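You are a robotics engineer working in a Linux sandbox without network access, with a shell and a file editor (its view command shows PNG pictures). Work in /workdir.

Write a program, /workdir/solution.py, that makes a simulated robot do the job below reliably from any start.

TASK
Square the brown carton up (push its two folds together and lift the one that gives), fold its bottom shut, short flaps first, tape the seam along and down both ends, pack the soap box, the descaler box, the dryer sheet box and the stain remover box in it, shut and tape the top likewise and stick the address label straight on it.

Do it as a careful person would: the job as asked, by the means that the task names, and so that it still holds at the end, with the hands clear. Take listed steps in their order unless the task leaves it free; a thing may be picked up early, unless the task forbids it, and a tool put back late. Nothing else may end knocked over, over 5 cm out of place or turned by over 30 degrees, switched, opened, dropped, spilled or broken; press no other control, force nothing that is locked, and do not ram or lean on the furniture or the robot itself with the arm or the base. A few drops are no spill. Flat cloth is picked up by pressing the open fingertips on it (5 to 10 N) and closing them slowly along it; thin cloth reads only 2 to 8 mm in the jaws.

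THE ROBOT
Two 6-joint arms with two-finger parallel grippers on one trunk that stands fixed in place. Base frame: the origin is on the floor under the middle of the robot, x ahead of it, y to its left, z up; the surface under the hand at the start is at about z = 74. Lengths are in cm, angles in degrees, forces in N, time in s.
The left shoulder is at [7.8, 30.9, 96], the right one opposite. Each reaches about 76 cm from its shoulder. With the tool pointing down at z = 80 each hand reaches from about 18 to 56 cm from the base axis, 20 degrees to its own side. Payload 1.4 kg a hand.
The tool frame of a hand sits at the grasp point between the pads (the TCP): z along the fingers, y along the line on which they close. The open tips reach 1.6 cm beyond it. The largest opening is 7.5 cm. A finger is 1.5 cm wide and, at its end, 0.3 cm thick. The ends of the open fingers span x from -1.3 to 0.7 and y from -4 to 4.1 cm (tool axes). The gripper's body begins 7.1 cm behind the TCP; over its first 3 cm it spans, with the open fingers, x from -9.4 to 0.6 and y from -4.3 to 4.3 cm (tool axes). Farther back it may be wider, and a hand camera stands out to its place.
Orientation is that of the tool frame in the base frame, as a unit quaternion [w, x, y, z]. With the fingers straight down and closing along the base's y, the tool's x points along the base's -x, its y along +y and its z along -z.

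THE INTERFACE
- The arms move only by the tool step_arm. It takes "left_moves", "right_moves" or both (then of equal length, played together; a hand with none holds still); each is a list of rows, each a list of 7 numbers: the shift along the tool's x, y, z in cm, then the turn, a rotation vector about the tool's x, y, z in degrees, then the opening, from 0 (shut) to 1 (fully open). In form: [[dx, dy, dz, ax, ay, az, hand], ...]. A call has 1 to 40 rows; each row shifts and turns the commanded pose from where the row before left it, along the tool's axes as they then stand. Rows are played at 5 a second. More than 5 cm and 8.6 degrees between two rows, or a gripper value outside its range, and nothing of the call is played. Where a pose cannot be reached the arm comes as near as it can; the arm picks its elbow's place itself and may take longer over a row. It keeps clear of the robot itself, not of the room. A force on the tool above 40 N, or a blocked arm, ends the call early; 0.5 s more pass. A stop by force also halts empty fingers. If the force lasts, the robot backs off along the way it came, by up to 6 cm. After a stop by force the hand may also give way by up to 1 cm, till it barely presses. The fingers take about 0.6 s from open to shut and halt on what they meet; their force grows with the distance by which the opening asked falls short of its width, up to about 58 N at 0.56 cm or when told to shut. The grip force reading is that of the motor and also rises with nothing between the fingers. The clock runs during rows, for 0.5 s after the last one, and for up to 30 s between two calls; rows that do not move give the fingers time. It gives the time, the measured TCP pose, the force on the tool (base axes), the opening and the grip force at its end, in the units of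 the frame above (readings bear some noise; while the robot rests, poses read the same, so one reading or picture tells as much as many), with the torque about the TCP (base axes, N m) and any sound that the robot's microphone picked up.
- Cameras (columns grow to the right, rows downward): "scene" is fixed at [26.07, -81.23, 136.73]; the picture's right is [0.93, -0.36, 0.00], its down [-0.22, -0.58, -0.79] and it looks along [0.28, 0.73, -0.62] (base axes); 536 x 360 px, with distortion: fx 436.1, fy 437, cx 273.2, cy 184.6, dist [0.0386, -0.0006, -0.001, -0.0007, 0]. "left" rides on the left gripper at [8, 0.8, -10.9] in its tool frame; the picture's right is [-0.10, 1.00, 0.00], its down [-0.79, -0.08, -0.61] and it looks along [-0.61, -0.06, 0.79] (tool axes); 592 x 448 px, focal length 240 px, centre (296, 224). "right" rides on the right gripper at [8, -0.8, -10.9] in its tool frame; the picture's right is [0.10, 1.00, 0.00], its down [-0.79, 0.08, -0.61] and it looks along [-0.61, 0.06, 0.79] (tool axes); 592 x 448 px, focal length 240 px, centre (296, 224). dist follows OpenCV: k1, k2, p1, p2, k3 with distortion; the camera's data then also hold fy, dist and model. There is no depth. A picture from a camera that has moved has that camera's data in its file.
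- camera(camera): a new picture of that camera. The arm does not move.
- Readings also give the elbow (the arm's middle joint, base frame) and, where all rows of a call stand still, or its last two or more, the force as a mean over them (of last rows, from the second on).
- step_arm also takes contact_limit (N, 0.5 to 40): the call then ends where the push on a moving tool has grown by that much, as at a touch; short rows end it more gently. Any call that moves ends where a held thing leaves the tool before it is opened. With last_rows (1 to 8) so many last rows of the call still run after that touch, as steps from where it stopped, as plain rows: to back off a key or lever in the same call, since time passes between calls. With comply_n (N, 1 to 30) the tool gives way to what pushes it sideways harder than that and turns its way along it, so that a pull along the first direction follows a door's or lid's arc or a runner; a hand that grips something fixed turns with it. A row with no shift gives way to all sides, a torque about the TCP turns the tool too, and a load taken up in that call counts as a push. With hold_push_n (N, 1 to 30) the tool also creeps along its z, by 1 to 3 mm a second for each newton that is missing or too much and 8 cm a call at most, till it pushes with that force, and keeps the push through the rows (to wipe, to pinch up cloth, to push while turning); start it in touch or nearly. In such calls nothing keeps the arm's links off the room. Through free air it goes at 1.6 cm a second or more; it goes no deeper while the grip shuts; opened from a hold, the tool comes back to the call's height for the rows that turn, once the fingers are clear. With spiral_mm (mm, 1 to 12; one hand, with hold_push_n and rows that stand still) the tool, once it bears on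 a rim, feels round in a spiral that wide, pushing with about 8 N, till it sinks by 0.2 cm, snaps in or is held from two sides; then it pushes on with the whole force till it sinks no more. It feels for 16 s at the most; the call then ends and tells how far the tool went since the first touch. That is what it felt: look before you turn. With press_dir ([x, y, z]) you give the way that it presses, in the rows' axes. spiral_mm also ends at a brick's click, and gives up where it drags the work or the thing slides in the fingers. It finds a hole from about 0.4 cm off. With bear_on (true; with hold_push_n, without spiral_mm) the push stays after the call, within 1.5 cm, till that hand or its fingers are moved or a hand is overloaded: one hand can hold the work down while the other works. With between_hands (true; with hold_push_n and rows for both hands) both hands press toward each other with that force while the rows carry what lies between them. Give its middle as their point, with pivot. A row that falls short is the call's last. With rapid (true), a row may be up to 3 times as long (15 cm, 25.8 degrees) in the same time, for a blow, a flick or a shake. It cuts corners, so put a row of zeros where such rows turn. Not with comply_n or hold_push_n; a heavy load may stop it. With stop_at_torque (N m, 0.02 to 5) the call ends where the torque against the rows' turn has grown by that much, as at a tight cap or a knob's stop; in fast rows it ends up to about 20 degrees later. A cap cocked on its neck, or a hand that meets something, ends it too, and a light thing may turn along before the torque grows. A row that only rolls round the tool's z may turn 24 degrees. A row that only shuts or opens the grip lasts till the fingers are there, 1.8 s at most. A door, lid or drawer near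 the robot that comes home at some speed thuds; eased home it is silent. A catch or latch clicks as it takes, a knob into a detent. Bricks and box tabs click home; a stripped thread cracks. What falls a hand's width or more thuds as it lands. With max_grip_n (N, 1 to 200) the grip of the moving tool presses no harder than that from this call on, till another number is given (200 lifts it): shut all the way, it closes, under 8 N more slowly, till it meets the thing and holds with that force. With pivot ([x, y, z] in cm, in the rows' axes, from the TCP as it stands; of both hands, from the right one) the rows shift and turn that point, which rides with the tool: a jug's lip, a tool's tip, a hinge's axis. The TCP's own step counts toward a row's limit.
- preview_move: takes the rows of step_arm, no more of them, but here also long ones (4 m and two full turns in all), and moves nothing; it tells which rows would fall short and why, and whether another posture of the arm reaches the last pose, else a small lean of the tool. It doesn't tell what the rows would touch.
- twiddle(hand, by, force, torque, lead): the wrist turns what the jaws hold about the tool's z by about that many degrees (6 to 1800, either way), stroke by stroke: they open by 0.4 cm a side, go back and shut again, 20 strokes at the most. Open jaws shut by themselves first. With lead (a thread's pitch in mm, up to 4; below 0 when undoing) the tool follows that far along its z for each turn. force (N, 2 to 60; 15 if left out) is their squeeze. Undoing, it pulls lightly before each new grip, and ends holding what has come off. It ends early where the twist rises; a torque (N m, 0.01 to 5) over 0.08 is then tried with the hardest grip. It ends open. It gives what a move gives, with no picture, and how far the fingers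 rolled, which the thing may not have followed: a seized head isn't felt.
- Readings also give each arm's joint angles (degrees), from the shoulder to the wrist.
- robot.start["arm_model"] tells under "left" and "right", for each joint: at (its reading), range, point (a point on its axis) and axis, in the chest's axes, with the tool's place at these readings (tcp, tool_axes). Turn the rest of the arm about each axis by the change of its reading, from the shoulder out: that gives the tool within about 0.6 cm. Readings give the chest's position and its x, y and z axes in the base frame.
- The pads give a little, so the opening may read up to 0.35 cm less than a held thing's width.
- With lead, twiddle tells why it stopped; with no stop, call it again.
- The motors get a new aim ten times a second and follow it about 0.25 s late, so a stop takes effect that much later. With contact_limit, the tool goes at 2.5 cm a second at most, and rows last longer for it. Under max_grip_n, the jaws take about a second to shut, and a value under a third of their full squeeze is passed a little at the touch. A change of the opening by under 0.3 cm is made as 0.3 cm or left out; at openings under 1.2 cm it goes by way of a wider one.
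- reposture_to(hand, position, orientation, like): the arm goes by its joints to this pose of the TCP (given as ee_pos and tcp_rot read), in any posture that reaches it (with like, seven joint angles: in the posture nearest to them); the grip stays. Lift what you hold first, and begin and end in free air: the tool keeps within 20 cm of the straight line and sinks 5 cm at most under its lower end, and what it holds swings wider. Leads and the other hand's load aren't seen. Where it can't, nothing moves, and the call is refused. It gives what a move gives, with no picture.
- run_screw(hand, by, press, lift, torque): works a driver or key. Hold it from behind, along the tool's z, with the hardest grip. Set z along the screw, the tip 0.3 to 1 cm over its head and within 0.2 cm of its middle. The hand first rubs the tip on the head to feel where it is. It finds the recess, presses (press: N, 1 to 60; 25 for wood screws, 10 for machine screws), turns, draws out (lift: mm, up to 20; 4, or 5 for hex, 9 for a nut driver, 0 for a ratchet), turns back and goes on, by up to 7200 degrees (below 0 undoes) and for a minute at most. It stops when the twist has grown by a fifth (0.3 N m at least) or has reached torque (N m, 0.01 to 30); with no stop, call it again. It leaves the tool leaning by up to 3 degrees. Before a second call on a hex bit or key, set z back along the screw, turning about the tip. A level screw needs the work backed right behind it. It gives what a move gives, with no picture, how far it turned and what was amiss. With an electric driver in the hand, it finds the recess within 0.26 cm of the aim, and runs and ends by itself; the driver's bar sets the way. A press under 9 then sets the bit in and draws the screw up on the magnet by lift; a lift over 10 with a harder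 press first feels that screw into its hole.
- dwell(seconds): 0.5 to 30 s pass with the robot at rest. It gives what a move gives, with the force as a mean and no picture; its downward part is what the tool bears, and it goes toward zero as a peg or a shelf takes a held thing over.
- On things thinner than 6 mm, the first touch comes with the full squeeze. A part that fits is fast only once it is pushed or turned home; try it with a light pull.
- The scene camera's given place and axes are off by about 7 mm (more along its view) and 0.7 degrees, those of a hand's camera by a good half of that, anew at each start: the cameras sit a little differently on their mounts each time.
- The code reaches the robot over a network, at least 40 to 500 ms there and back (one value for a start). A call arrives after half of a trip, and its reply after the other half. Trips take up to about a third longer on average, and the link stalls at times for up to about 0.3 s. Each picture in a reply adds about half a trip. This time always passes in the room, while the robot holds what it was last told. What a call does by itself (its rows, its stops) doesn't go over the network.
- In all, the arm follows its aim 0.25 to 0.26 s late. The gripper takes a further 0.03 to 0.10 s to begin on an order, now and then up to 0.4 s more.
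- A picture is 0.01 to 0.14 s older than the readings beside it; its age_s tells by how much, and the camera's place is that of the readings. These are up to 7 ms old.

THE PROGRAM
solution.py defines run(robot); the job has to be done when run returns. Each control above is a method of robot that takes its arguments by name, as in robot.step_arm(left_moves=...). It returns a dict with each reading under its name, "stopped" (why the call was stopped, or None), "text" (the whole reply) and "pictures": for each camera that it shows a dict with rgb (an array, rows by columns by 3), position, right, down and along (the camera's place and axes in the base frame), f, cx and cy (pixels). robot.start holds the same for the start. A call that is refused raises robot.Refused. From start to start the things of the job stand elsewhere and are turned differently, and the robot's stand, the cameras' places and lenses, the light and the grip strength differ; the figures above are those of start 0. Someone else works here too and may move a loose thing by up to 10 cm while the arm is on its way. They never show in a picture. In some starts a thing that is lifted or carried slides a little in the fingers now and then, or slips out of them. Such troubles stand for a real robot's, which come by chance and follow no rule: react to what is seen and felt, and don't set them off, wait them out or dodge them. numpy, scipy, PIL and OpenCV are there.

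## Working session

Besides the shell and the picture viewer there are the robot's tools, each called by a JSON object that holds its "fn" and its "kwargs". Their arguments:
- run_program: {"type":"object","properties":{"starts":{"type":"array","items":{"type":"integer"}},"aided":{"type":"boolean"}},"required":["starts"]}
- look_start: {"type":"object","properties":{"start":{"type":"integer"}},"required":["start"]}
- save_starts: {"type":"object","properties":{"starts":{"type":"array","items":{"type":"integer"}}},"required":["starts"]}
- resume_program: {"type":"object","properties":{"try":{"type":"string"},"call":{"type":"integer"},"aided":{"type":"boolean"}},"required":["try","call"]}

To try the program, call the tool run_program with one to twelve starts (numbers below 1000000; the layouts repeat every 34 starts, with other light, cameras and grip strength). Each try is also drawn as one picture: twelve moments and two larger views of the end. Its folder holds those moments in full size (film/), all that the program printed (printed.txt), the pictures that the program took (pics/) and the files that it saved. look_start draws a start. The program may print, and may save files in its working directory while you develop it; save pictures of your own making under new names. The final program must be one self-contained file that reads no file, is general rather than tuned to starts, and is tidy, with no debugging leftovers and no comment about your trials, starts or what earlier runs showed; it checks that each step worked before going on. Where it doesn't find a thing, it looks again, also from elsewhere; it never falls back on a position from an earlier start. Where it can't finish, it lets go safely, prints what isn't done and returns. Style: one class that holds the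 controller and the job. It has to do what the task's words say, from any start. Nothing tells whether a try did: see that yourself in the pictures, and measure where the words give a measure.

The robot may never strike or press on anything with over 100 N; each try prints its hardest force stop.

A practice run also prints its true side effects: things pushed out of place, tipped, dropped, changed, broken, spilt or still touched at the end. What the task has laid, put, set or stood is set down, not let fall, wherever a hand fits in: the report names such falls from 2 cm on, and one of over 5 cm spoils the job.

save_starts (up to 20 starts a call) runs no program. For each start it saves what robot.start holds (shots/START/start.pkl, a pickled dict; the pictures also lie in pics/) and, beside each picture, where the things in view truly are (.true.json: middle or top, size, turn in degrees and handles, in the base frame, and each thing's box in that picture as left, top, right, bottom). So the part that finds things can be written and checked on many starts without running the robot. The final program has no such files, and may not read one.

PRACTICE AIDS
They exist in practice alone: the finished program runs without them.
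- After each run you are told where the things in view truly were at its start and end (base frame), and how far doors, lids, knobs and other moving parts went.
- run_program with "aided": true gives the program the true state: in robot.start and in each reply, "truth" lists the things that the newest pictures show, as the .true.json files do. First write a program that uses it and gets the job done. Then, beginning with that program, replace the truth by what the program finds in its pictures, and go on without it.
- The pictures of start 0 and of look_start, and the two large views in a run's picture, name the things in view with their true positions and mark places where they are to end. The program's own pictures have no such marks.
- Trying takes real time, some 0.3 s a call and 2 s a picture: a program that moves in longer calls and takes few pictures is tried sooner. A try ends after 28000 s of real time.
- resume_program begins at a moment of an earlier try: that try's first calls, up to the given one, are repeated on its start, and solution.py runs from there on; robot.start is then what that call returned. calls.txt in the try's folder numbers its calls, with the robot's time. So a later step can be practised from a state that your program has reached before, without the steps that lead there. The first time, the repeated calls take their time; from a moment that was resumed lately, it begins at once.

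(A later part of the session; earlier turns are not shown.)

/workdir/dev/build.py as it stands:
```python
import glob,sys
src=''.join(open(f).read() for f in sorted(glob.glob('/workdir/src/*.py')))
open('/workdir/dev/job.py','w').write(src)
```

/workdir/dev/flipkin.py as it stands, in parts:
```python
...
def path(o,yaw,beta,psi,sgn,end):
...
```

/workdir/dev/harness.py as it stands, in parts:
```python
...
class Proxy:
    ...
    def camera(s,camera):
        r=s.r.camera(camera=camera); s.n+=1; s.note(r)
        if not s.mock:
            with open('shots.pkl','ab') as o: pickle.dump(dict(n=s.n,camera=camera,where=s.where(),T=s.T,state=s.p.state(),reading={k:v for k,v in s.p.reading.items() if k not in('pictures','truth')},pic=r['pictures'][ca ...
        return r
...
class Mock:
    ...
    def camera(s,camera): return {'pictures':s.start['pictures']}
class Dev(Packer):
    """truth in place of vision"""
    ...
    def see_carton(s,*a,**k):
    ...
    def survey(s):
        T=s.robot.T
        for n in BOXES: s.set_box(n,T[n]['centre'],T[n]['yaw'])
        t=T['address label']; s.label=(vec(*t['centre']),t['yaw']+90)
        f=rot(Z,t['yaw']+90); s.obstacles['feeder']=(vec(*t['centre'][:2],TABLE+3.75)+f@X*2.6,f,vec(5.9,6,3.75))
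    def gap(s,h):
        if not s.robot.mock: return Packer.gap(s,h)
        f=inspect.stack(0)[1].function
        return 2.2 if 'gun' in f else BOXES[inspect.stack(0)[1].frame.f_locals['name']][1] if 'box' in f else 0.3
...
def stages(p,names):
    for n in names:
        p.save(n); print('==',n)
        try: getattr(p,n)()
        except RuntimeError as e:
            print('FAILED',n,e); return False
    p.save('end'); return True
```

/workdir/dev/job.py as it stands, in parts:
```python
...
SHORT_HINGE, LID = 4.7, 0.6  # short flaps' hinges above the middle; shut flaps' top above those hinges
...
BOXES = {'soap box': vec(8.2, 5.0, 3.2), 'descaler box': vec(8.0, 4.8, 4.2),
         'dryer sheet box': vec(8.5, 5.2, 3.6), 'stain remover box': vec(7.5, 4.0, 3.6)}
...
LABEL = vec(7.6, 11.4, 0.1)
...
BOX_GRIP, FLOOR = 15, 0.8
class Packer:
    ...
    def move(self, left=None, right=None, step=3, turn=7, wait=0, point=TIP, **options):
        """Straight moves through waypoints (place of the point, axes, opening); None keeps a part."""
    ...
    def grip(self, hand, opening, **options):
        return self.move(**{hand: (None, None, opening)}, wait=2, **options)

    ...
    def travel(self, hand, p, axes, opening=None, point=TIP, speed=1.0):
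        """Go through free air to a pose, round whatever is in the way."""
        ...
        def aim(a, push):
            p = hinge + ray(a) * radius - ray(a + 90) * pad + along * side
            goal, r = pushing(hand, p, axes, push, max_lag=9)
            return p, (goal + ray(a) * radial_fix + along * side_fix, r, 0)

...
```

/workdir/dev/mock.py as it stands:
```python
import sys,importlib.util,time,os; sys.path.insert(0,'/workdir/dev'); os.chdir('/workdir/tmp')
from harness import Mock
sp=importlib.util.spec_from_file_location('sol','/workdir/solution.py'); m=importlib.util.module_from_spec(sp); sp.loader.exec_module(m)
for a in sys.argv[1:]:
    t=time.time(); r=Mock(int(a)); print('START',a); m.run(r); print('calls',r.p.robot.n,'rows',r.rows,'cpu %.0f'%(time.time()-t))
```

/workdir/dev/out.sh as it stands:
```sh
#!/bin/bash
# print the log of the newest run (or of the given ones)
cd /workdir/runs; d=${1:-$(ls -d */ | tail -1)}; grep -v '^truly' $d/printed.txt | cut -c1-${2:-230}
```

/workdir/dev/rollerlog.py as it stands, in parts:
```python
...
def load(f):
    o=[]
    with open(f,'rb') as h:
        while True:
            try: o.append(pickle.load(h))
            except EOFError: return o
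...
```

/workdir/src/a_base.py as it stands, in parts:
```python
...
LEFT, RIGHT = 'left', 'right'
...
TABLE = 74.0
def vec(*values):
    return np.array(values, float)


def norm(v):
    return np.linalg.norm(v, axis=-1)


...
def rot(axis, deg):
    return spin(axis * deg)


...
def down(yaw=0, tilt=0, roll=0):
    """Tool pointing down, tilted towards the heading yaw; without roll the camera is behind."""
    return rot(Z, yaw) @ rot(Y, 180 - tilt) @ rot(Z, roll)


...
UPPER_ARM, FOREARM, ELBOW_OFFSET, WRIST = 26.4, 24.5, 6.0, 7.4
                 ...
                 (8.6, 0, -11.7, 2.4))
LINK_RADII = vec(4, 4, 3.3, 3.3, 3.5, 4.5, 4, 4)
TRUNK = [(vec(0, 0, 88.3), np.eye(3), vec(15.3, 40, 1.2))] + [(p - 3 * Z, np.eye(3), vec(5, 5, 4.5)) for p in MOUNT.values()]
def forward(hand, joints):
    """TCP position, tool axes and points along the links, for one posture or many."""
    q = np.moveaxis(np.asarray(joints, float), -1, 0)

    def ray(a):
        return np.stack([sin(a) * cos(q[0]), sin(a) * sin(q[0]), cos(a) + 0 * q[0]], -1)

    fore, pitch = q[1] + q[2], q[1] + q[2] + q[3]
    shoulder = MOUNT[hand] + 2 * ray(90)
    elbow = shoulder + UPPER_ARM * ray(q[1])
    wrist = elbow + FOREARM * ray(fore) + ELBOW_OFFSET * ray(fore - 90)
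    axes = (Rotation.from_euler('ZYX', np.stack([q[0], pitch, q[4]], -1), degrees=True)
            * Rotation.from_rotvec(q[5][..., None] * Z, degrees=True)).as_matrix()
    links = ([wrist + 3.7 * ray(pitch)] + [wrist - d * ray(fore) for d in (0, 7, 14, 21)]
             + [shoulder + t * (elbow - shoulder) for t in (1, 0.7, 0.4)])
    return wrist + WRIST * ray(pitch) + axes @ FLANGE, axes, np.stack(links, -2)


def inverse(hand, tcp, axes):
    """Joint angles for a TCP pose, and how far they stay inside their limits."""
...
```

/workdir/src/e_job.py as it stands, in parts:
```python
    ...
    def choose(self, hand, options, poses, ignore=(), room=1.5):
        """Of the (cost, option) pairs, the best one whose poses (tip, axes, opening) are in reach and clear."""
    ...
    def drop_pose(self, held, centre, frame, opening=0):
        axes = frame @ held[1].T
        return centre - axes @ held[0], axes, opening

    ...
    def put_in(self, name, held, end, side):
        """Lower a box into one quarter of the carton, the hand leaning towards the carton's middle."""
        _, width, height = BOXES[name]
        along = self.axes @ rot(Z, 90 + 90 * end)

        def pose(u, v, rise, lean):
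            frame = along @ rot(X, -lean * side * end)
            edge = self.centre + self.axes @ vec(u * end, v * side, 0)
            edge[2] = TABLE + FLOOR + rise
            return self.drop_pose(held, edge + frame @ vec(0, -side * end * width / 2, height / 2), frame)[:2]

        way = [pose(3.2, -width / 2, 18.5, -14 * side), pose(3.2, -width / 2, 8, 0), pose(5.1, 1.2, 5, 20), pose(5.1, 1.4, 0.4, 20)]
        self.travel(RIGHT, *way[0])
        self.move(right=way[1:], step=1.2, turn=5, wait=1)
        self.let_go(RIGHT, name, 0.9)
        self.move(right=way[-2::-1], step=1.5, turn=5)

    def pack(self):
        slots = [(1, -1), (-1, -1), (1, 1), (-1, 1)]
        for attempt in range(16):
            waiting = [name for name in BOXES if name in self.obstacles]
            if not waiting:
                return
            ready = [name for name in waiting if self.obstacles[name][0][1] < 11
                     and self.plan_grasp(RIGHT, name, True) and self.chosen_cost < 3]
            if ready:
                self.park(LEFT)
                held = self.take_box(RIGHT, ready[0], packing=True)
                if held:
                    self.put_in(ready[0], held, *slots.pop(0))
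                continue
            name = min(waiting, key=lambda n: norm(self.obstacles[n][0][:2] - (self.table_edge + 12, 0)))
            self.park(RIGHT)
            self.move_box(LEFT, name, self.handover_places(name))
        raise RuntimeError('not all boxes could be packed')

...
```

```bash
cd /workdir; ls runs | tail -3; dev/out.sh 064_start3 250 | tail -48; ls runs/064_start3 runs/064_start3/film
```

```text
062_start3
063_start3
064_start3
   saw stain remover box off [0. 0. 0.] 0
   chose plan_grasp left cost 2.2 base [2.2]
#241 take_box:810/move_box:831/pack:895 L[60.4 13.3 76.3] e0.6 F2 g6.90 C[ 43.2 -19.8  79.2] y89 uz0 w90 sk0  
#242 grip:221/take_box:811/move_box:831/pack:895 L[60.4 13.3 76.3] e0.6 F1 g4.33 C[ 43.2 -19.8  79.2] y89 uz0 w90 sk0  
#243 take_box:812/move_box:831/pack:895 L[60.  13.5 82.9] e0.9 F1 g4.28 C[ 43.2 -19.8  79.2] y89 uz0 w90 sk0  
#244 travel:293/move_box:844/pack:895 L[33.4 -1.5 83.1] e0.8 F2 g4.26 C[ 43.1 -19.8  79.2] y89 uz-0 w90 sk0  
#245 move_box:845/pack:895 L[33.3 -1.8 76.5] e0.7 F1 g4.03 C[ 43.1 -19.8  79.2] y89 uz-0 w90 sk0  
#246 let_go:827/move_box:846/pack:895 L[33.3 -1.7 76.4] e0.7 F1 g6.03 C[ 43.1 -19.8  79.2] y89 uz-0 w90 sk0  
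#247 move_box:848/pack:895 L[33.  -1.8 84.6] e0.6 F2 g6.03 C[ 43.1 -19.8  79.2] y89 uz-0 w90 sk0  
#248 travel:293/park:901/pack:888 L[24.9 48.1 97.8] e0.3 F3 g7.50 C[ 43.1 -19.8  79.2] y89 uz-0 w90 sk0  
   chose plan_grasp right cost 0.0 base [0]
#249 travel:293/take_box:804/pack:889 R[33.3 -2.4 86.4] e0.3 F2 g6.30 C[ 43.1 -19.8  79.2] y89 uz-0 w90 sk0  
#250 travel:293/take_box:804/pack:889 R[33.1 -2.3 85.6] e0.2 F2 g6.30 C[ 43.1 -19.8  79.2] y89 uz-0 w90 sk0  
   saw stain remover box off [0.7 1.  0. ] -1
   chose plan_grasp right cost 0.0 base [0]
#252 take_box:810/pack:889 R[33.7 -1.2 75.7] e0.1 F1 g6.30 C[ 43.1 -19.8  79.2] y89 uz-0 w90 sk0  
#253 grip:221/take_box:811/pack:889 R[33.7 -1.3 75.6] e0.1 F1 g3.93 C[ 43.1 -19.8  79.2] y89 uz-0 w90 sk0  
#254 take_box:812/pack:889 R[33.5 -1.6 83. ] e0.7 F3 g3.93 C[ 43.1 -19.8  79.2] y89 uz-0 w90 sk0  
#255 travel:293/put_in:874/pack:891 R[ 42.9 -14.2  94.2] e0.2 F0 g3.93 C[ 43.1 -19.8  79.2] y89 uz0 w90 sk0  
#256 put_in:875/pack:891 R[ 44.2 -12.2  80.3] e4.7 F3 g3.93 C[ 43.6 -19.8  79.9] y89 uz-0 w85 sk0  
#257 let_go:827/put_in:876/pack:891 R[ 44.3 -12.1  80.3] e4.7 F3 g4.94 C[ 43.6 -19.8  79.9] y89 uz-0 w85 sk0  
#258 put_in:877/pack:891 R[ 43.2 -14.3  94.1] e0.5 F1 g4.93 C[ 43.2 -19.8  79.2] y89 uz0 w90 sk0  
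#259 travel:293/park:901/pack:894 R[ 22.5 -55.   98.7] e0.5 F2 g7.50 C[ 43.1 -19.8  79.2] y89 uz-0 w90 sk0  
   chose plan_grasp left cost 0.1 base [0.15]
#260 travel:293/take_box:804/move_box:831/pack:895 L[45.3 35.6 86.3] e0.4 F3 g7.20 C[ 43.1 -19.8  79.2] y89 uz-0 w90 sk0  
   saw descaler box off [0. 0. 0.] 0
   chose plan_grasp left cost 0.1 base [0.15]
#262 take_box:810/move_box:831/pack:895 L[45.4 35.8 76.4] e0.6 F1 g6.90 C[ 43.1 -19.8  79.2] y89 uz-0 w90 sk0  
#263 grip:221/take_box:811/move_box:831/pack:895 L[45.2 35.8 76.2] e0.3 F1 g4.77 C[ 43.1 -19.8  79.2] y89 uz-0 w90 sk0  
#264 take_box:812/move_box:831/pack:895 L[44.9 35.9 83.7] e0.6 F3 g4.77 C[ 43.1 -19.8  79.2] y89 uz-0 w90 sk0  
#265 travel:293/move_box:844/pack:895 L[31.5 -0.8 83.4] e0.3 F2 g4.77 C[ 43.2 -19.8  79.2] y89 uz-0 w90 sk0  
#266 move_box:845/pack:895 L[31.6 -0.9 76.4] e0.3 F2 g4.77 C[ 43.2 -19.8  79.2] y89 uz-0 w90 sk0  
#267 let_go:827/move_box:846/pack:895 L[31.7 -0.8 76.3] e0.4 F1 g6.78 C[ 43.2 -19.8  79.2] y89 uz-0 w90 sk0  
#268 move_box:848/pack:895 L[31.7 -0.8 84.9] e0.7 F1 g6.78 C[ 43.2 -19.8  79.2] y89 uz-0 w90 sk0  
#269 travel:293/park:901/pack:888 L[25.4 48.3 97.8] e0.5 F2 g7.48 C[ 43.1 -19.8  79.2] y89 uz-0 w90 sk0  
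   chose plan_grasp right cost 0.0 base [0]
#270 travel:293/take_box:804/pack:889 R[28.9 -0.2 86.4] e0.3 F1 g6.89 C[ 43.2 -19.8  79.2] y89 uz-0 w90 sk0  
   saw descaler box off [0.6 0.7 0. ] -1
   chose plan_grasp right cost 0.0 base [0]
#272 take_box:810/pack:889 R[29.5  0.4 76.4] e0.3 F2 g6.89 C[ 43.2 -19.8  79.2] y89 uz-0 w90 sk0  
#273 grip:221/take_box:811/pack:889 R[29.5  0.4 76.2] e0.1 F2 g4.75 C[ 43.2 -19.8  79.2] y89 uz-0 w90 sk0  
#274 take_box:812/pack:889 R[29.4  0.2 83.4] e0.8 F3 g4.75 C[ 43.2 -19.8  79.2] y89 uz-0 w90 sk0  
#275 travel:293/put_in:874/pack:891 R[ 42.5 -25.   94.7] e0.2 F4 g4.75 C[ 43.2 -19.8  79.2] y89 uz-0 w90 sk0  
#276 put_in:875/pack:891 R[ 43.8 -25.8  80.8] e4.6 F3 g4.75 C[ 43.5 -19.8  79.7] y89 uz0 w87 sk0 ft-5 
#277 let_go:827/put_in:876/pack:891 R[ 43.8 -25.8  80.8] e4.6 F4 g5.74 C[ 43.4 -19.8  79.6] y89 uz0 w87 sk0 ft-7 
#278 put_in:877/pack:891 R[ 42.9 -25.   94.5] e0.5 F3 g5.74 C[ 43.2 -19.8  79.2] y89 uz-0 w90 sk0  
CKPT end call 278
#279 travel:293 R[ 39.4 -19.7  92. ] e0.4 F1 g7.50 C[ 43.2 -19.8  79.2] y89 uz-0 w90 sk0  
runs/064_start3:
calls.txt
end.pkl
film
film.png
log.pkl
pack.pkl
pics
printed.txt
shots.pkl
solution.py

runs/064_start3/film:
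00_420s.png
01_443s.png
02_467s.png
03_467s.png
04_494s.png
05_521s.png
06_553s.png
07_587s.png
08_618s.png
09_618s.png
10_653s.png
11_658s.png
```

```bash
cd /workdir; cat > tmp/a.py <<'E'
import sys; sys.path.insert(0,'/workdir/dev')
from harness import *
from rollerlog import load
E
cat dev/rollerlog.py | head -8; python - <<'E'
import sys,pickle; sys.path.insert(0,'/workdir/dev')
from harness import *
f=open('/workdir/runs/064_start3/log.pkl','rb')
while True:
    try: n,aim,r=pickle.load(f)
    except EOFError: break
    if n in(256,276,257,233,234): print(n,r['text'][:700]); print(inverse('right',*aim['right'][:2]),r['right_joint angles'],r['right_force'])
E
```

```text
import sys; sys.path.insert(0,'/workdir/dev')
from harness import *
def load(f):
    o=[]
    with open(f,'rb') as h:
        while True:
            try: o.append(pickle.load(h))
            except EOFError: return o
233 t: 517.2
left_ee_pos: [24.59, 48.21, 99.4]
left_tcp_rot: [0.083, -0.301, 0.949, 0.028]
left_force: [0.8, 0.7, 0.7]
left_moment: [0.0, -0.01, 0.0]
left_finger_gap: 7.5
left_gripper_force: 0.0
left_joint angles: [-43.8, -2.3, 0.0, 102.8, 69.5, 88.7, -8.5]
left_elbow: [6.69, 30.71, 122.41]
right_ee_pos: [33.89, -1.59, 84.88]
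right_tcp_rot: [0.058, 0.942, -0.269, 0.191]
right_force: [0.1, -1.3, -0.5]
right_moment: [0.0, -0.04, -0.02]
right_finger_gap: 5.12
right_gripper_force: 8.6
right_joint angles: [60.9, 34.5, 0.0, 97.3, 49.7, 113.0, -86.9]
right_elbow: [14.28, -15.19, 117.79]
right joints allow a turn about the tool's z of: [210.0, -30.0]
chest position: [0.02, -0.01, 96.0]
chest axes: [[1.0
(array([ 61.3,  34. ,  97.4,  50. ,  23. , -86.4]), np.float64(31.56471983408352)) [60.9, 34.5, 0.0, 97.3, 49.7, 113.0, -86.9] [0.1, -1.3, -0.5]
234 t: 521.3
left_ee_pos: [24.56, 48.2, 99.37]
left_tcp_rot: [0.083, -0.301, 0.949, 0.028]
left_force: [0.6, 0.9, 0.1]
left_moment: [-0.02, -0.01, 0.0]
left_finger_gap: 7.5
left_gripper_force: 0.0
left_joint angles: [-43.8, -2.3, 0.0, 102.8, 69.5, 88.7, -8.5]
left_elbow: [6.69, 30.71, 122.41]
right_ee_pos: [42.05, -24.82, 97.26]
right_tcp_rot: [-0.055, -0.667, 0.707, -0.226]
right_force: [-0.5, 0.8, 0.4]
right_moment: [-0.07, 0.03, 0.0]
right_finger_gap: 5.12
right_gripper_force: 8.5
right_joint angles: [25.7, 20.1, 0.0, 90.4, 67.4, 116.8, -61.5]
right_elbow: [16.0, -25.2, 120.78]
right joints allow a turn about the tool's z of: [190.0, -50.0]
chest position: [0.02, -0.01, 96.0]
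chest axes: [[1.
(array([ 25.5,  20.7,  90.2,  67.5,  26.7, -61.2]), np.float64(20.51704158436948)) [25.7, 20.1, 0.0, 90.4, 67.4, 116.8, -61.5] [-0.5, 0.8, 0.4]
256 t: 590.8
left_ee_pos: [24.43, 47.75, 99.33]
left_tcp_rot: [0.083, -0.3, 0.95, 0.028]
left_force: [0.0, 0.1, -0.4]
left_moment: [-0.03, 0.01, 0.01]
left_finger_gap: 7.5
left_gripper_force: 0.0
left_joint angles: [-43.3, -3.1, 0.0, 103.8, 69.4, 88.7, -8.2]
left_elbow: [6.39, 30.41, 122.39]
right_ee_pos: [44.53, -12.59, 81.9]
right_tcp_rot: [-0.212, 0.706, 0.67, 0.082]
right_force: [-0.1, -0.9, 3.1]
right_moment: [-0.07, -0.15, -0.03]
right_finger_gap: 3.93
right_gripper_force: 11.5
right_joint angles: [9.1, 44.3, 0.0, 89.3, 53.0, 64.4, 100.6]
right_elbow: [26.18, -26.81, 114.89]
right joints allow a turn about the tool's z of: [10.0, -230.0]
the right forearm leant on something, up to 13 N
che
(array([  9.7,  48. ,  91.9,  55.5, -26.2, 101.1]), np.float64(16.938243757860846)) [9.1, 44.3, 0.0, 89.3, 53.0, 64.4, 100.6] [-0.1, -0.9, 3.1]
257 t: 592.4
left_ee_pos: [24.43, 47.75, 99.33]
left_tcp_rot: [0.083, -0.3, 0.95, 0.028]
left_force: [0.0, 0.3, 0.2]
left_mean force: [-0.04, -0.09, 0.08]
left_moment: [0.02, -0.01, -0.01]
left_finger_gap: 7.5
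left_gripper_force: 0.1
left_joint angles: [-43.3, -3.1, 0.0, 103.8, 69.4, 88.7, -8.2]
left_elbow: [6.39, 30.41, 122.39]
right_ee_pos: [44.58, -12.54, 81.86]
right_tcp_rot: [-0.213, 0.707, 0.669, 0.085]
right_force: [0.9, -0.3, 3.0]
right_mean force: [0.51, -0.18, 3.51]
right_moment: [-0.02, -0.16, -0.02]
right_finger_gap: 4.94
right_gripper_force: 0.6
right_joint angles: [9.1, 44.2, 0.0, 89.6, 52.4, 64.2, 100.8]
right_elbow: [26.11, -26.8, 114.92]
right joints allow a turn about the tool'
(array([  9.7,  48. ,  91.9,  55.5, -26.2, 101.1]), np.float64(16.938243757860846)) [9.1, 44.2, 0.0, 89.6, 52.4, 64.2, 100.8] [0.9, -0.3, 3.0]
276 t: 647.6
left_ee_pos: [24.86, 47.87, 99.3]
left_tcp_rot: [0.083, -0.299, 0.95, 0.03]
left_force: [0.7, -0.7, 0.2]
left_moment: [0.01, 0.01, 0.02]
left_finger_gap: 7.48
left_gripper_force: 0.0
left_joint angles: [-42.8, -2.4, 0.0, 103.1, 69.2, 89.0, -7.7]
left_elbow: [6.58, 30.6, 122.41]
right_ee_pos: [44.08, -25.59, 82.34]
right_tcp_rot: [0.184, 0.705, -0.682, 0.054]
right_force: [-0.8, -0.3, 3.2]
right_moment: [0.03, -0.15, -0.02]
right_finger_gap: 4.75
right_gripper_force: 11.3
right_joint angles: [19.1, 49.2, 0.0, 77.6, 69.8, 104.9, -70.6]
right_elbow: [26.81, -22.78, 113.3]
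right joints allow a turn about the tool's z of: [190.0, -40.0]
the right forearm leant on something, up to 13 N
ch
(array([ 19.3,  53.5,  80.5,  72.4,  15. , -70.5]), np.float64(15.623864181172294)) [19.1, 49.2, 0.0, 77.6, 69.8, 104.9, -70.6] [-0.8, -0.3, 3.2]
```

```bash
cd /workdir; grep -h "leant" runs/*/printed.txt | head; python - <<'E'
import sys,pickle,glob; sys.path.insert(0,'/workdir/dev')
from harness import *
from rollerlog import load
import collections
C=collections.Counter()
for f in sorted(glob.glob('/workdir/runs/*/log.pkl')):
    try: L=load(f)
    except Exception as e: continue
    for x in L:
        r=x[-1] if isinstance(x[-1],dict) else None
        if not r or 'text' not in r: continue
        for l in r['text'].split('\n'):
            if not re.match(r'(t:|left_|right_|chest|(left|right) joints allow)',l):
                C[re.sub(r'[-\d.]+','#',l)[:110]]+=1
                if 'leant' in l: print(f[14:24],x[0],l)
for k,v in C.most_common(40): print(v,k)
E
python - <<'E'
import json
for t in json.load(open('/workdir/shots/6/pics/000_scene.true.json'))['things']:
    if 'label' in t['name'] or 'feeder' in t['name']: print(t)
E
```

```text
   {'the right forearm leant on something, up to 9 N': ''}
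   {'the left forearm leant on something, up to 4 N': ''}
   {'the left forearm leant on something, up to 5 N': ''}
   {'the left forearm leant on something, up to 5 N': ''}
   {'the left forearm leant on something, up to 5 N': ''}
   {'right hand out of reach, approached as far as the arm can': 'row 6 (row 6: the arm would meet the other arm; short by 0.5 cm and 0.0 degrees)', 'the left forearm leant on something, up to 5 N': '', 'heard': 'rip'}
   {'left hand out of reach, approached as far as the arm can': 'row 1 (row 1: the arm would meet the other arm; short by 1.3 cm and 2.0 degrees)', 'the left forearm leant on something, up to 5 N': ''}
   {'left hand out of reach, approached as far as the arm can': 'row 1 (row 1: the arm would meet the other arm; short by 1.8 cm and 5.0 degrees)', 'the left forearm leant on something, up to 5 N': ''}
   {'right hand out of reach, approached as far as the arm can': 'row 1 (row 1: the arm would meet the other arm; short by 0.5 cm and 1.0 degrees)', 'the left forearm leant on something, up to 5 N': ''}
   {'right hand out of reach, approached as far as the arm can': 'row 1 (row 1: the arm would meet the other arm; short by 0.6 cm and 0.0 degrees)', 'the left forearm leant on something, up to 5 N': ''}
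022_start3 76 the right forearm leant on something, up to 9 N
029_start3 102 the left forearm leant on something, up to 4 N
029_start3 103 the left forearm leant on something, up to 5 N
029_start3 104 the left forearm leant on something, up to 5 N
029_start3 106 the left forearm leant on something, up to 5 N
036_start3 131 the left forearm leant on something, up to 5 N
036_start3 134 the left forearm leant on something, up to 5 N
036_start3 136 the left forearm leant on something, up to 5 N
036_start3 138 the left forearm leant on something, up to 5 N
036_start3 139 the left forearm leant on something, up to 5 N
064_start3 256 the right forearm leant on something, up to 13 N
064_start3 257 the right forearm leant on something, up to 13 N
064_start3 258 the right forearm leant on something, up to 12 N
064_start3 276 the right forearm leant on something, up to 13 N
064_start3 277 the right forearm leant on something, up to 13 N
064_start3 278 the right forearm leant on something, up to 12 N
70 stops so far: #
28 heard: rip
20 left hand out of reach, approached as far as the arm can: row # (row #: the arm would meet the other arm; shor
20 right hand out of reach, approached as far as the arm can: row # (row #: the arm would meet the other arm; sho
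20 stops so far: #, the hardest at # N
9 the left forearm leant on something, up to # N
7 the right forearm leant on something, up to # N
6 stopped in row # (left hand): the arm was blocked (arm near the other arm); the commanded pose is now the meas
6 heard: snap
5 right hand out of reach, approached as far as the arm can: row # (row #: joint # at its end (# is at the shoul
5 right hand out of reach, approached as far as the arm can: row # (row #: the arm would meet the robot's body; 
4 stopped in row # (left hand): the arm was blocked (hand on something outside); the commanded pose is now the m
4 stopped in row # (left hand): the arm was blocked (hand on the other arm); the commanded pose is now the measu
3 left hand out of reach, approached as far as the arm can: row # (row #: the arm would meet the robot's body; s
3 heard: rip, rip
2 left hand out of reach, approached as far as the arm can: row # (row #: joint # at its end (# is at the should
2 stopped in row # (left hand): the arm was blocked; the commanded pose is now the measured one
1 stopped in row # (right hand): the arm was blocked (hand on something outside); the commanded pose is now the 
1 stopped in row # (right hand): the force on the tool passed its limit at # N (the readings are from after the 
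1 stopped in row # (left hand): the force on the tool passed its limit at # N (the readings are from after the s
1 stopped in row # (right hand): the held thing left the tool; the commanded pose is now the measured one
1 stopped in row # (left hand): the held thing left the tool; the commanded pose is now the measured one
1 heard: rip, rip, rip, rip
1 heard: snap, rip
{'name': 'address label', 'centre': [56.9, 19.6, 81.5], 'size': [7.6, 11.4, 0.0], 'yaw': -92.0, 'tilt': 0, 'foot_top_z': [81.4, 81.6], 'box': [216, 132, 272, 163]}
{'name': 'label feeder', 'centre': [59.5, 19.5, 77.7], 'size': [12.0, 11.8, 7.5], 'yaw': -92.0, 'tilt': 0, 'foot_top_z': [74.0, 81.5], 'box': [223, 127, 285, 186]}
```

View /workdir/start0/pics/000_scene.png

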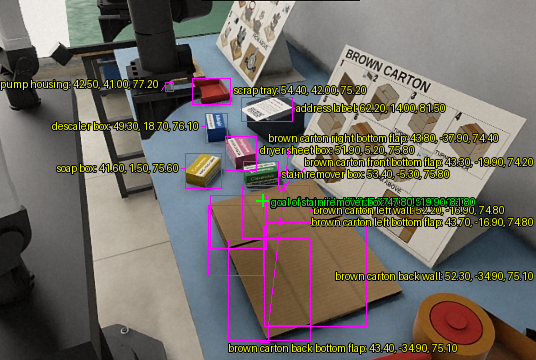

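```bash
cd /workdir; python - <<'E'
import cv2,numpy as np
ims=[]
for s in (3,8,16,18):
    im=cv2.imread(f'shots/{s}/pics/000_scene.png')
    ims.append(cv2.resize(im[20:260,270:536],None,fx=2.6,fy=2.6,interpolation=cv2.INTER_CUBIC))
cv2.imwrite('tmp/m.png',np.vstack([np.hstack(ims[:2]),np.hstack(ims[2:])]))
E
```

```text
(no output)
```

View /workdir/tmp/m.png

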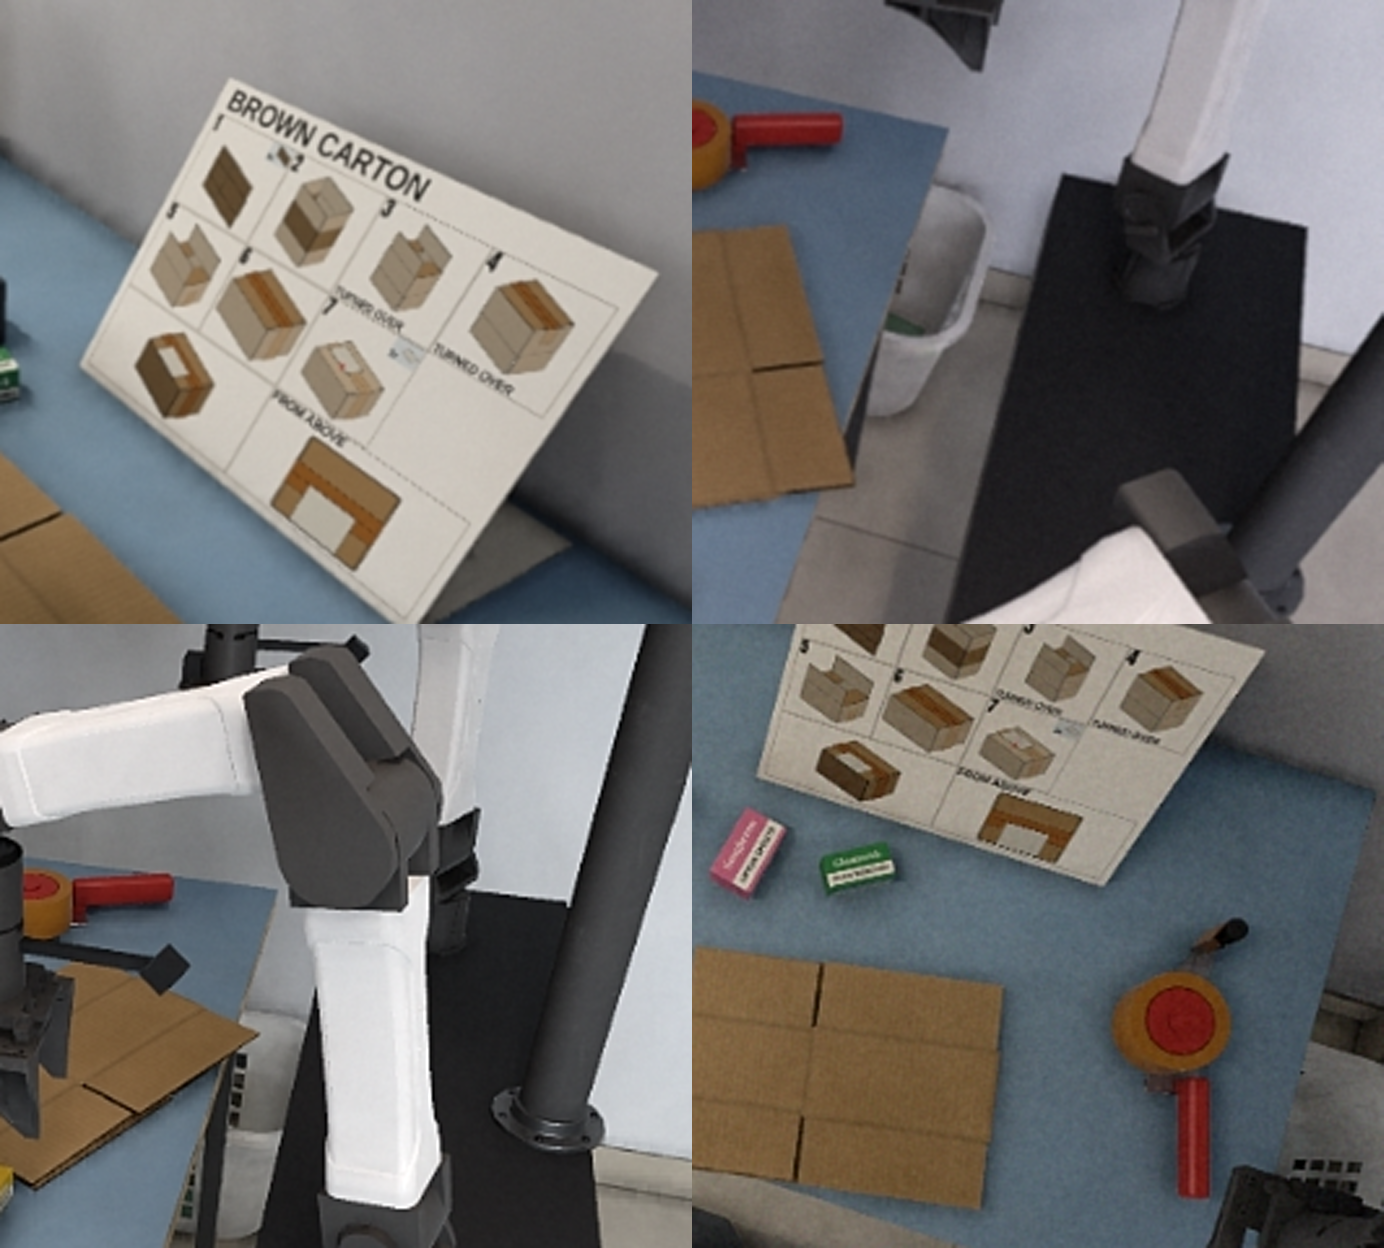

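```bash
cd /workdir; python - <<'E'
import re
a=open('src/a_base.py').read()
a=a.replace("""    links = ([wrist + 3.7 * ray(pitch)] + [wrist""","""    links = ([wrist + 3.7 * ray(pitch), wrist + WRIST * ray(pitch) + 3 * ray(pitch - 90)]
             + [wrist""").replace("""(0, 7, 14, 21)]
             + [shoulder""","""(0, 7, 14, 21)]
             + [shoulder""").replace("LINK_RADII = vec(4, 4,","LINK_RADII = vec(4, 3.2, 4,")
open('src/a_base.py','w').write(a)
e=open('src/e_job.py').read()
e=e.replace("""        way = [pose(3.2, -width / 2, 18.5, -14 * side), pose(3.2, -width / 2, 8, 0), pose(5.1, 1.2, 5, 20), pose(5.1, 1.4, 0.4, 20)]
""","""        edge, lean = (0.3, 9) if side > 0 else (1.4, 20)
        way = [pose(3.2, -width / 2, 18.5, -14 * side), pose(3.2, -width / 2, 8, 0), pose(5.1, edge, 5, lean), pose(5.1, edge, 0.4, lean)]
""").replace("""            edge = self.centre + self.axes @ vec(u * end, v * side, 0)
            edge[2] = TABLE + FLOOR + rise
            return self.drop_pose(held, edge + frame""","""            corner = self.centre + self.axes @ vec(u * end, v * side, 0)
            corner[2] = TABLE + FLOOR + rise
            return self.drop_pose(held, corner + frame""")
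e=e.replace("""        slots = [(1, -1), (-1, -1), (1, 1), (-1, 1)]
""","""        slots = dict(zip(BOXES, [(1, -1), (1, 1), (-1, -1), (-1, 1)]))
""").replace("*slots.pop(0))","*slots[ready[0]])")
e=e.replace("""            name = min(waiting, key=lambda n: norm(self.obstacles[n][0][:2] - (self.table_edge + 12, 0)))
""","""            name = waiting[0]
""")
e+='''
    def pinch_far_flap(self):
        p, axes = self.at(-5, -7.5, 4), self.axes @ down(0, 33)
        self.travel(RIGHT, p - 7 * axes[:, 2], axes, 0.6)
        self.move(right=(p, None), step=1.5, wait=1)
        self.grip(RIGHT, 0, max_grip_n=200)
        if not 0.15 < self.gap(RIGHT) < 0.6:
            raise RuntimeError('the far flap was missed')

    # ------------------------------------------------------------------ the label

    def take_label(self):
        centre, yaw = self.label
        frame, laid = rot(Z, yaw), self.axes @ rot(Z, 180)
        edge = centre - frame @ X * (LABEL[1] / 2 - 1.6)
        goal = self.at(LABEL[1] / 2 - 1.6, 2.6, LID + 1)
        options = [(0.1 * abs(pitch - 25) + 0.05 * abs(swing), rot(Y, pitch) @ rot(Z, swing) @ down(0, 90, roll))
                   for pitch in (25, 32, 40, 50) for swing in (0, 20, -20, 40, -40) for roll in (90, -90)]

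        def poses(tool):
            return [(edge, frame @ tool, 0.45), (edge - 4 * (frame @ tool)[:, 2], frame @ tool, 0.45), (goal, laid @ tool, 0)]

        self.label_tool = self.choose(LEFT, options, poses, ignore=('feeder', 'carton', 'arm'))
        at, before, _ = poses(self.label_tool)
        self.travel(LEFT, *before)
        self.robot.camera(camera='left')
        self.move(left=at, step=1, wait=1)
        self.grip(LEFT, 0, max_grip_n=200)
        self.robot.camera(camera='left')
        self.move(left=[(edge + frame @ vec(-1, 0, 1), None)], step=1, wait=1)
        self.robot.camera(camera='scene')
        self.move(left=[(edge + frame @ vec(-4, 0, 3), None)], step=1, wait=1)
        self.robot.camera(camera='scene')
        self.move(left=[(edge + frame @ vec(-9, 0, 8), None)], step=1, wait=1)
        self.robot.camera(camera='scene')
        self.robot.camera(camera='left')
'''
open('src/e_job.py','w').write(e)
h=open('dev/harness.py').read()
h=h.replace("""        if not s.mock:
            print(o+""","""        for l in r['text'].split('\\n'):
            if 'leant' in l: warn+=' !!'+l
        if 'label' in o and not s.mock:
            t=s.T['address label']; warn+=f" LAB{'?' if t['n']<s.n else ''}{vec(*t['centre'])} y{t['yaw']:.0f} t{t['tilt']} z{t['foot_top_z']} {t['size']}"
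        if not s.mock:
            print(o+""")
open('dev/harness.py','w').write(h)
E
python dev/build.py; cat > solution.py <<'E'
import sys; sys.path.insert(0,'/workdir/dev')
from harness import *
def run(robot):
    p=Dev(robot,'/workdir/runs/062_start3/end.pkl'); p.pictures=False
    p.survey(); p.table_edge=25
    p.see_carton()
    stages(p,['pack','see_carton','pinch_far_flap','fold_flaps','turn_for_taping','tape_seam','see_carton','take_label'])
E
python dev/mock.py 3
```

```text
START 3
== pack
   chose plan_grasp left cost 0.1 base [0.15]
   chose plan_grasp left cost 0.1 base [0.15]
   chose plan_grasp right cost 0.0 base [0]
   chose plan_grasp right cost 0.0 base [0]
   chose plan_grasp left cost 0.1 base [0.15]
   chose plan_grasp left cost 0.1 base [0.15]
   chose plan_grasp right cost 0.0 base [0]
   chose plan_grasp right cost 0.0 base [0]
   chose plan_grasp left cost 0.4 base [0.45]
   chose plan_grasp left cost 0.4 base [0.45]
   chose plan_grasp right cost 0.0 base [0]
   chose plan_grasp right cost 0.0 base [0]
   chose plan_grasp left cost 2.2 base [2.2]
   chose plan_grasp left cost 2.2 base [2.2]
   chose plan_grasp right cost 0.0 base [0]
   chose plan_grasp right cost 0.0 base [0]
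== see_carton
== pinch_far_flap
#270 travel:294/pinch_far_flap:907 R[ 50.4 -28.6  93.8] e0.0 F1 g0.30 !!right margin 0 [ -6.5  43.3  52.5  87.9 -32.8 -96.8]
== fold_flaps
== turn_for_taping
== tape_seam
== see_carton
== take_label
   chose take_label left cost 0.0 base [0.0]
calls 382 rows 1497 cpu 22
```

```bash
cd /workdir; python - <<'E'
e=open('src/e_job.py').read()
e=e.replace("""        self.travel(RIGHT, p - 7 * axes[:, 2], axes, 0.6)
        self.move(right=(p, None), step=1.5, wait=1)
""","""        self.travel(RIGHT, p - 6 * axes[:, 2], self.axes @ rot(X, -12) @ down(0, 33), 0.7)
        self.move(right=(p, axes), step=1.5, wait=1)
""")
open('src/e_job.py','w').write(e)
E
python dev/build.py; python dev/mock.py 3 | tail -9
```

```text
== see_carton
== pinch_far_flap
== fold_flaps
== turn_for_taping
== tape_seam
== see_carton
== take_label
   chose take_label left cost 0.0 base [0.0]
calls 382 rows 1498 cpu 22
```

{"fn": "resume_program", "kwargs": {"try": "062_start3", "call": 197, "aided": true}}

```text
start 3: the program ran to its end; ended at 556 s after 55 calls; force stops 0; side effects: parcel descaler was dropped, not set down; descaler box was let fall 7 cm into its place; picture: runs/065_start3/film.png
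truly, at the start (base frame, cm): brown carton middle [42.4, -1.5, 74.2], turned -90.0 degrees; soap box middle [29.6, 16.2, 75.6], turned 169.0 degrees; brown carton inside top [37.9, -1.5, 81.8], turned -90.0 degrees; descaler box middle [44.7, 35.2, 76.1], turned 68.0 degrees; dryer sheet box middle [46.5, 22.9, 75.8], turned 116.0 degrees; stain remover box middle [57.9, 13.4, 75.8], turned -13.0 degrees; address label middle [56.9, 25.5, 81.5], turned -90.0 degrees; brown carton back bottom flap middle [33.5, -16.5, 75.1], turned to 0.0 degrees (shut 90.0, open 0.0); brown carton front bottom flap middle [33.5, -1.5, 74.2], turned to 0.0 degrees (shut 90.0, open 0.0); brown carton left bottom flap middle [33.9, 1.5, 74.8], turned to 0.0 degrees (shut 90.0, open 0.0); brown carton right bottom flap middle [33.9, -19.5, 74.4], turned to -0.0 degrees (shut 90.0, open 0.0); brown carton back wall middle [42.4, -16.5, 75.1], turned to 178.0 degrees (shut 90.0, open 0.0); brown carton left wall middle [42.4, 1.5, 74.8], turned to 2.0 degrees (shut 90.0, open 0.0); brown carton right wall middle [42.4, -19.5, 74.4], turned to 2.0 degrees (shut 90.0, open 0.0); brown carton back top flap middle [51.3, -16.5, 75.1], turned to 0.0 degrees (shut 90.0, open 0.0); brown carton front top flap middle [51.3, -1.5, 74.2], turned to 0.0 degrees (shut 90.0, open 0.0)
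truly, at the end (base frame, cm): brown carton middle [50.7, -19.9, 79.2], turned -91.0 degrees; soap box middle [46.7, -15.0, 76.3], turned -93.0 degrees; descaler box middle [35.9, 9.7, 76.4], turned -96.0 degrees; dryer sheet box middle [46.5, 22.9, 75.8], turned 116.0 degrees; stain remover box middle [58.2, 14.2, 75.8], turned -23.0 degrees; address label middle [56.9, 25.5, 81.5], turned -90.0 degrees; brown carton left top flap middle [43.1, -9.3, 87.7], turned to 1.5 degrees (shut 90.0, open 0.0); brown carton left wall middle [43.1, -9.2, 79.2], turned to 89.9 degrees (shut 90.0, open 0.0); pump housing middle [37.5, 56.0, 77.2], turned -90.0 degrees; brown carton back top flap middle [35.4, -19.8, 88.1], turned to 1.3 degrees (shut 90.0, open 0.0); brown carton left bottom flap middle [43.1, -13.0, 74.6], turned to 89.8 degrees (shut 90.0, open 0.0); brown carton back wall middle [35.3, -19.8, 79.2], turned to 90.1 degrees (shut 90.0, open 0.0); brown carton front top flap middle [50.7, -19.9, 88.1], turned to 0.6 degrees (shut 90.0, open 0.0); scrap tray middle [49.4, 57.0, 75.2], turned -90.0 degrees; brown carton back bottom flap middle [39.2, -19.8, 74.2], turned to 90.1 degrees (shut 90.0, open 0.0); label feeder middle [59.5, 25.5, 77.7], turned -90.0 degrees
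truly, parts that move: brown carton back bottom flap turns from 90 (shut) to 0 (open) degrees: 0 at the start, 0 to 90.2 on the way, 90.1 at the end; brown carton front bottom flap turns from 90 (shut) to 0 (open) degrees: 0 at the start, 0 to 90.2 on the way, 90.1 at the end; brown carton left bottom flap turns from 90 (shut) to 0 (open) degrees: 0 at the start, 0 to 89.9 on the way, 89.8 at the end; brown carton right bottom flap turns from 90 (shut) to 0 (open) degrees: -0 at the start, -0 to 89.9 on the way, 89.8 at the end; brown carton back wall turns from 90 (shut) to 0 (open) degrees: 178 at the start, 90.1 to 178 on the way, 90.1 at the end; brown carton left wall turns from 90 (shut) to 0 (open) degrees: 2 at the start, 2 to 89.9 on the way, 89.9 at the end; brown carton right wall turns from 90 (shut) to 0 (open) degrees: 2 at the start, 2 to 89.9 on the way, 89.9 at the end; brown carton back top flap turns from 90 (shut) to 0 (open) degrees: 0 at the start, 0 to 1.3 on the way, 1.3 at the end
5.1] e0.3 F1 g5.00 C[ 43.  -19.8  79.2] y89 uz0 w90 sk0  
#233 put_in:877/pack:893 R[ 46.3 -12.   78.1] e0.6 F2 g5.00 C[ 43.1 -19.8  79.2] y89 uz-0 w90 sk0  
#234 let_go:828/put_in:878/pack:893 R[ 46.3 -12.   78.1] e0.7 F1 g5.89 C[ 43.  -19.8  79.2] y89 uz-0 w90 sk0  
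#235 put_in:879/pack:893 R[ 42.8 -14.2  95.2] e0.2 F1 g5.89 C[ 43.  -19.8  79.2] y89 uz0 w90 sk0  
#236 travel:294/park:903/pack:896 R[ 21.8 -55.   99. ] e0.2 F1 g7.50 C[ 42.9 -19.9  79.2] y90 uz-0 w90 sk0  
   chose plan_grasp left cost 0.1 base [0.15]
#237 travel:294/take_box:805/move_box:832/pack:897 L[44.9 35.5 86.1] e0.2 F4 g7.15 C[ 42.9 -19.9  79.2] y90 uz-0 w90 sk0  
   saw descaler box off [0. 0. 0.] 0
   chose plan_grasp left cost 0.1 base [0.15]
#239 take_box:811/move_box:832/pack:897 L[45.  35.6 76.5] e0.3 F1 g7.15 C[ 42.9 -19.9  79.2] y90 uz-0 w90 sk0  
#240 grip:222/take_box:812/move_box:832/pack:897 L[44.9 35.6 76.4] e0.2 F2 g4.77 C[ 42.9 -19.9  79.2] y90 uz-0 w90 sk0  
#241 take_box:813/move_box:832/pack:897 L[44.5 35.5 83.9] e0.5 F2 g4.77 C[ 42.9 -19.9  79.2] y90 uz-0 w90 sk0  
#242 travel:294/move_box:845/pack:897 L[31.  -1.2 83.4] e0.5 F3 g4.77 C[ 43.  -19.8  79.2] y89 uz-0 w90 sk0  
#243 move_box:846/pack:897 L[31.4 -1.2 76.7] e0.2 F1 g4.77 C[ 43.  -19.8  79.2] y89 uz-0 w90 sk0  
#244 let_go:828/move_box:847/pack:897 L[31.4 -1.2 76.7] e0.2 F1 g6.78 C[ 43.  -19.8  79.2] y89 uz-0 w90 sk0  
#245 move_box:849/pack:897 L[31.3 -1.1 85.2] e0.4 F1 g6.78 C[ 43.  -19.8  79.2] y89 uz-0 w90 sk0  
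#246 travel:294/park:903/pack:890 L[25.3 48.3 98. ] e0.4 F3 g7.48 C[ 42.9 -19.9  79.2] y90 uz-0 w90 sk0  
   chose plan_grasp right cost 0.0 base [0]
#247 travel:294/take_box:805/pack:891 R[29.1 -0.2 86.5] e0.5 F4 g6.89 C[ 43.  -19.8  79.2] y89 uz-0 w90 sk0  
   saw descaler box off [0.7 0.3 0. ] -1
   chose plan_grasp right cost 0.0 base [0]
#249 take_box:811/pack:891 R[29.6  0.1 76.4] e0.3 F1 g6.90 C[ 43.  -19.8  79.2] y89 uz-0 w90 sk0  
#250 grip:222/take_box:812/pack:891 R[29.4  0.  76.2] e0.1 F1 g4.76 C[ 43.  -19.8  79.2] y89 uz-0 w90 sk0  
#251 take_box:813/pack:891 R[29.5 -0.1 83.5] e0.7 F4 g4.76 C[ 43.  -19.8  79.2] y89 uz-0 w90 sk0  
#252 travel:294/put_in:876/pack:893 R[33.3  7.8 97.5] e23.3 F3 g1.69 C[ 43.  -19.8  79.2] y89 uz0 w90 sk0  {'stopped': 'stopped in row 5 (right hand): the held thing left the tool; the commanded pose is now the measured one', 'stopped in row 5 (right hand)': 'the held thing left the tool; the commanded pos
FAILED pack the right arm was stopped on its way
```

```bash
cd /workdir; python - <<'E'
import sys,pickle; sys.path.insert(0,'/workdir/dev')
from harness import *
from rollerlog import load
for n,aim,r in load('/workdir/runs/065_start3/log.pkl'):
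    if n in(250,251,252):
        print(n,'\n'.join(l for l in r['text'].split('\n') if not l.startswith(('left','chest')))); print([t for t in r['truth'] if 'descaler' in t['name']])
E
tail -3 runs/065_start3/calls.txt | cut -c1-900; ls runs/065_start3 runs/065_start3/film
```

```text
250 t: 551.2
right_ee_pos: [29.78, -0.08, 77.82]
right_tcp_rot: [-0.197, 0.137, 0.97, 0.029]
right_force: [0.7, 0.5, 0.4]
right_mean force: [0.0, 0.22, 0.31]
right_moment: [0.03, -0.01, 0.01]
right_finger_gap: 4.76
right_gripper_force: 10.6
right_joint angles: [38.5, 54.1, 0.0, 80.4, 59.2, 71.3, 52.2]
right_elbow: [24.31, -15.5, 111.49]
right joints allow a turn about the tool's z of: [60.0, -180.0]
[{'name': 'descaler box', 'centre': [31.7, -0.7, 76.1], 'size': [8.0, 4.8, 4.2], 'yaw': -16.0, 'tilt': 0, 'foot_top_z': [74.0, 78.2]}]
251 t: 552.6
right_ee_pos: [29.85, -0.19, 85.12]
right_tcp_rot: [-0.2, 0.137, 0.97, 0.026]
right_force: [1.5, 2.2, -2.5]
right_moment: [0.04, 0.0, 0.01]
right_finger_gap: 4.76
right_gripper_force: 10.3
right_joint angles: [38.4, 47.2, 0.0, 75.3, 71.8, 71.4, 52.1]
right_elbow: [22.8, -16.7, 113.9]
right joints allow a turn about the tool's z of: [60.0, -180.0]
[{'name': 'descaler box', 'centre': [31.7, -0.8, 83.3], 'size': [8.0, 4.8, 4.2], 'yaw': -16.0, 'tilt': 1, 'foot_top_z': [81.1, 85.4]}]
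252 t: 556.2
right_ee_pos: [33.39, 6.89, 98.93]
right_tcp_rot: [-0.169, 0.214, 0.919, 0.284]
right_force: [-2.5, -1.6, -0.7]
right_moment: [0.0, -0.02, -0.02]
right_finger_gap: 1.69
right_gripper_force: 0.1
right_joint angles: [36.9, 31.4, 0.0, 75.5, 58.3, 53.9, 68.0]
right_elbow: [18.59, -20.6, 118.5]
right joints allow a turn about the tool's z of: [50.0, -190.0]
stopped in row 5 (right hand): the held thing left the tool; the commanded pose is now the measured one
[{'name': 'descaler box', 'centre': [35.9, 9.7, 76.4], 'size': [8.0, 4.8, 4.2], 'yaw': -96.0, 'tilt': 90, 'foot_top_z': [74.0, 78.8]}]
250 551.2 s step_arm
251 552.6 s step_arm
252 556.2 s step_arm
runs/065_start3:
calls.txt
film
film.png
log.pkl
pack.pkl
pics
printed.txt
shots.pkl
solution.py

runs/065_start3/film:
00_420s.png
01_444s.png
02_444s.png
03_468s.png
04_468s.png
05_495s.png
06_495s.png
07_521s.png
08_521s.png
09_551s.png
10_551s.png
11_556s.png
```

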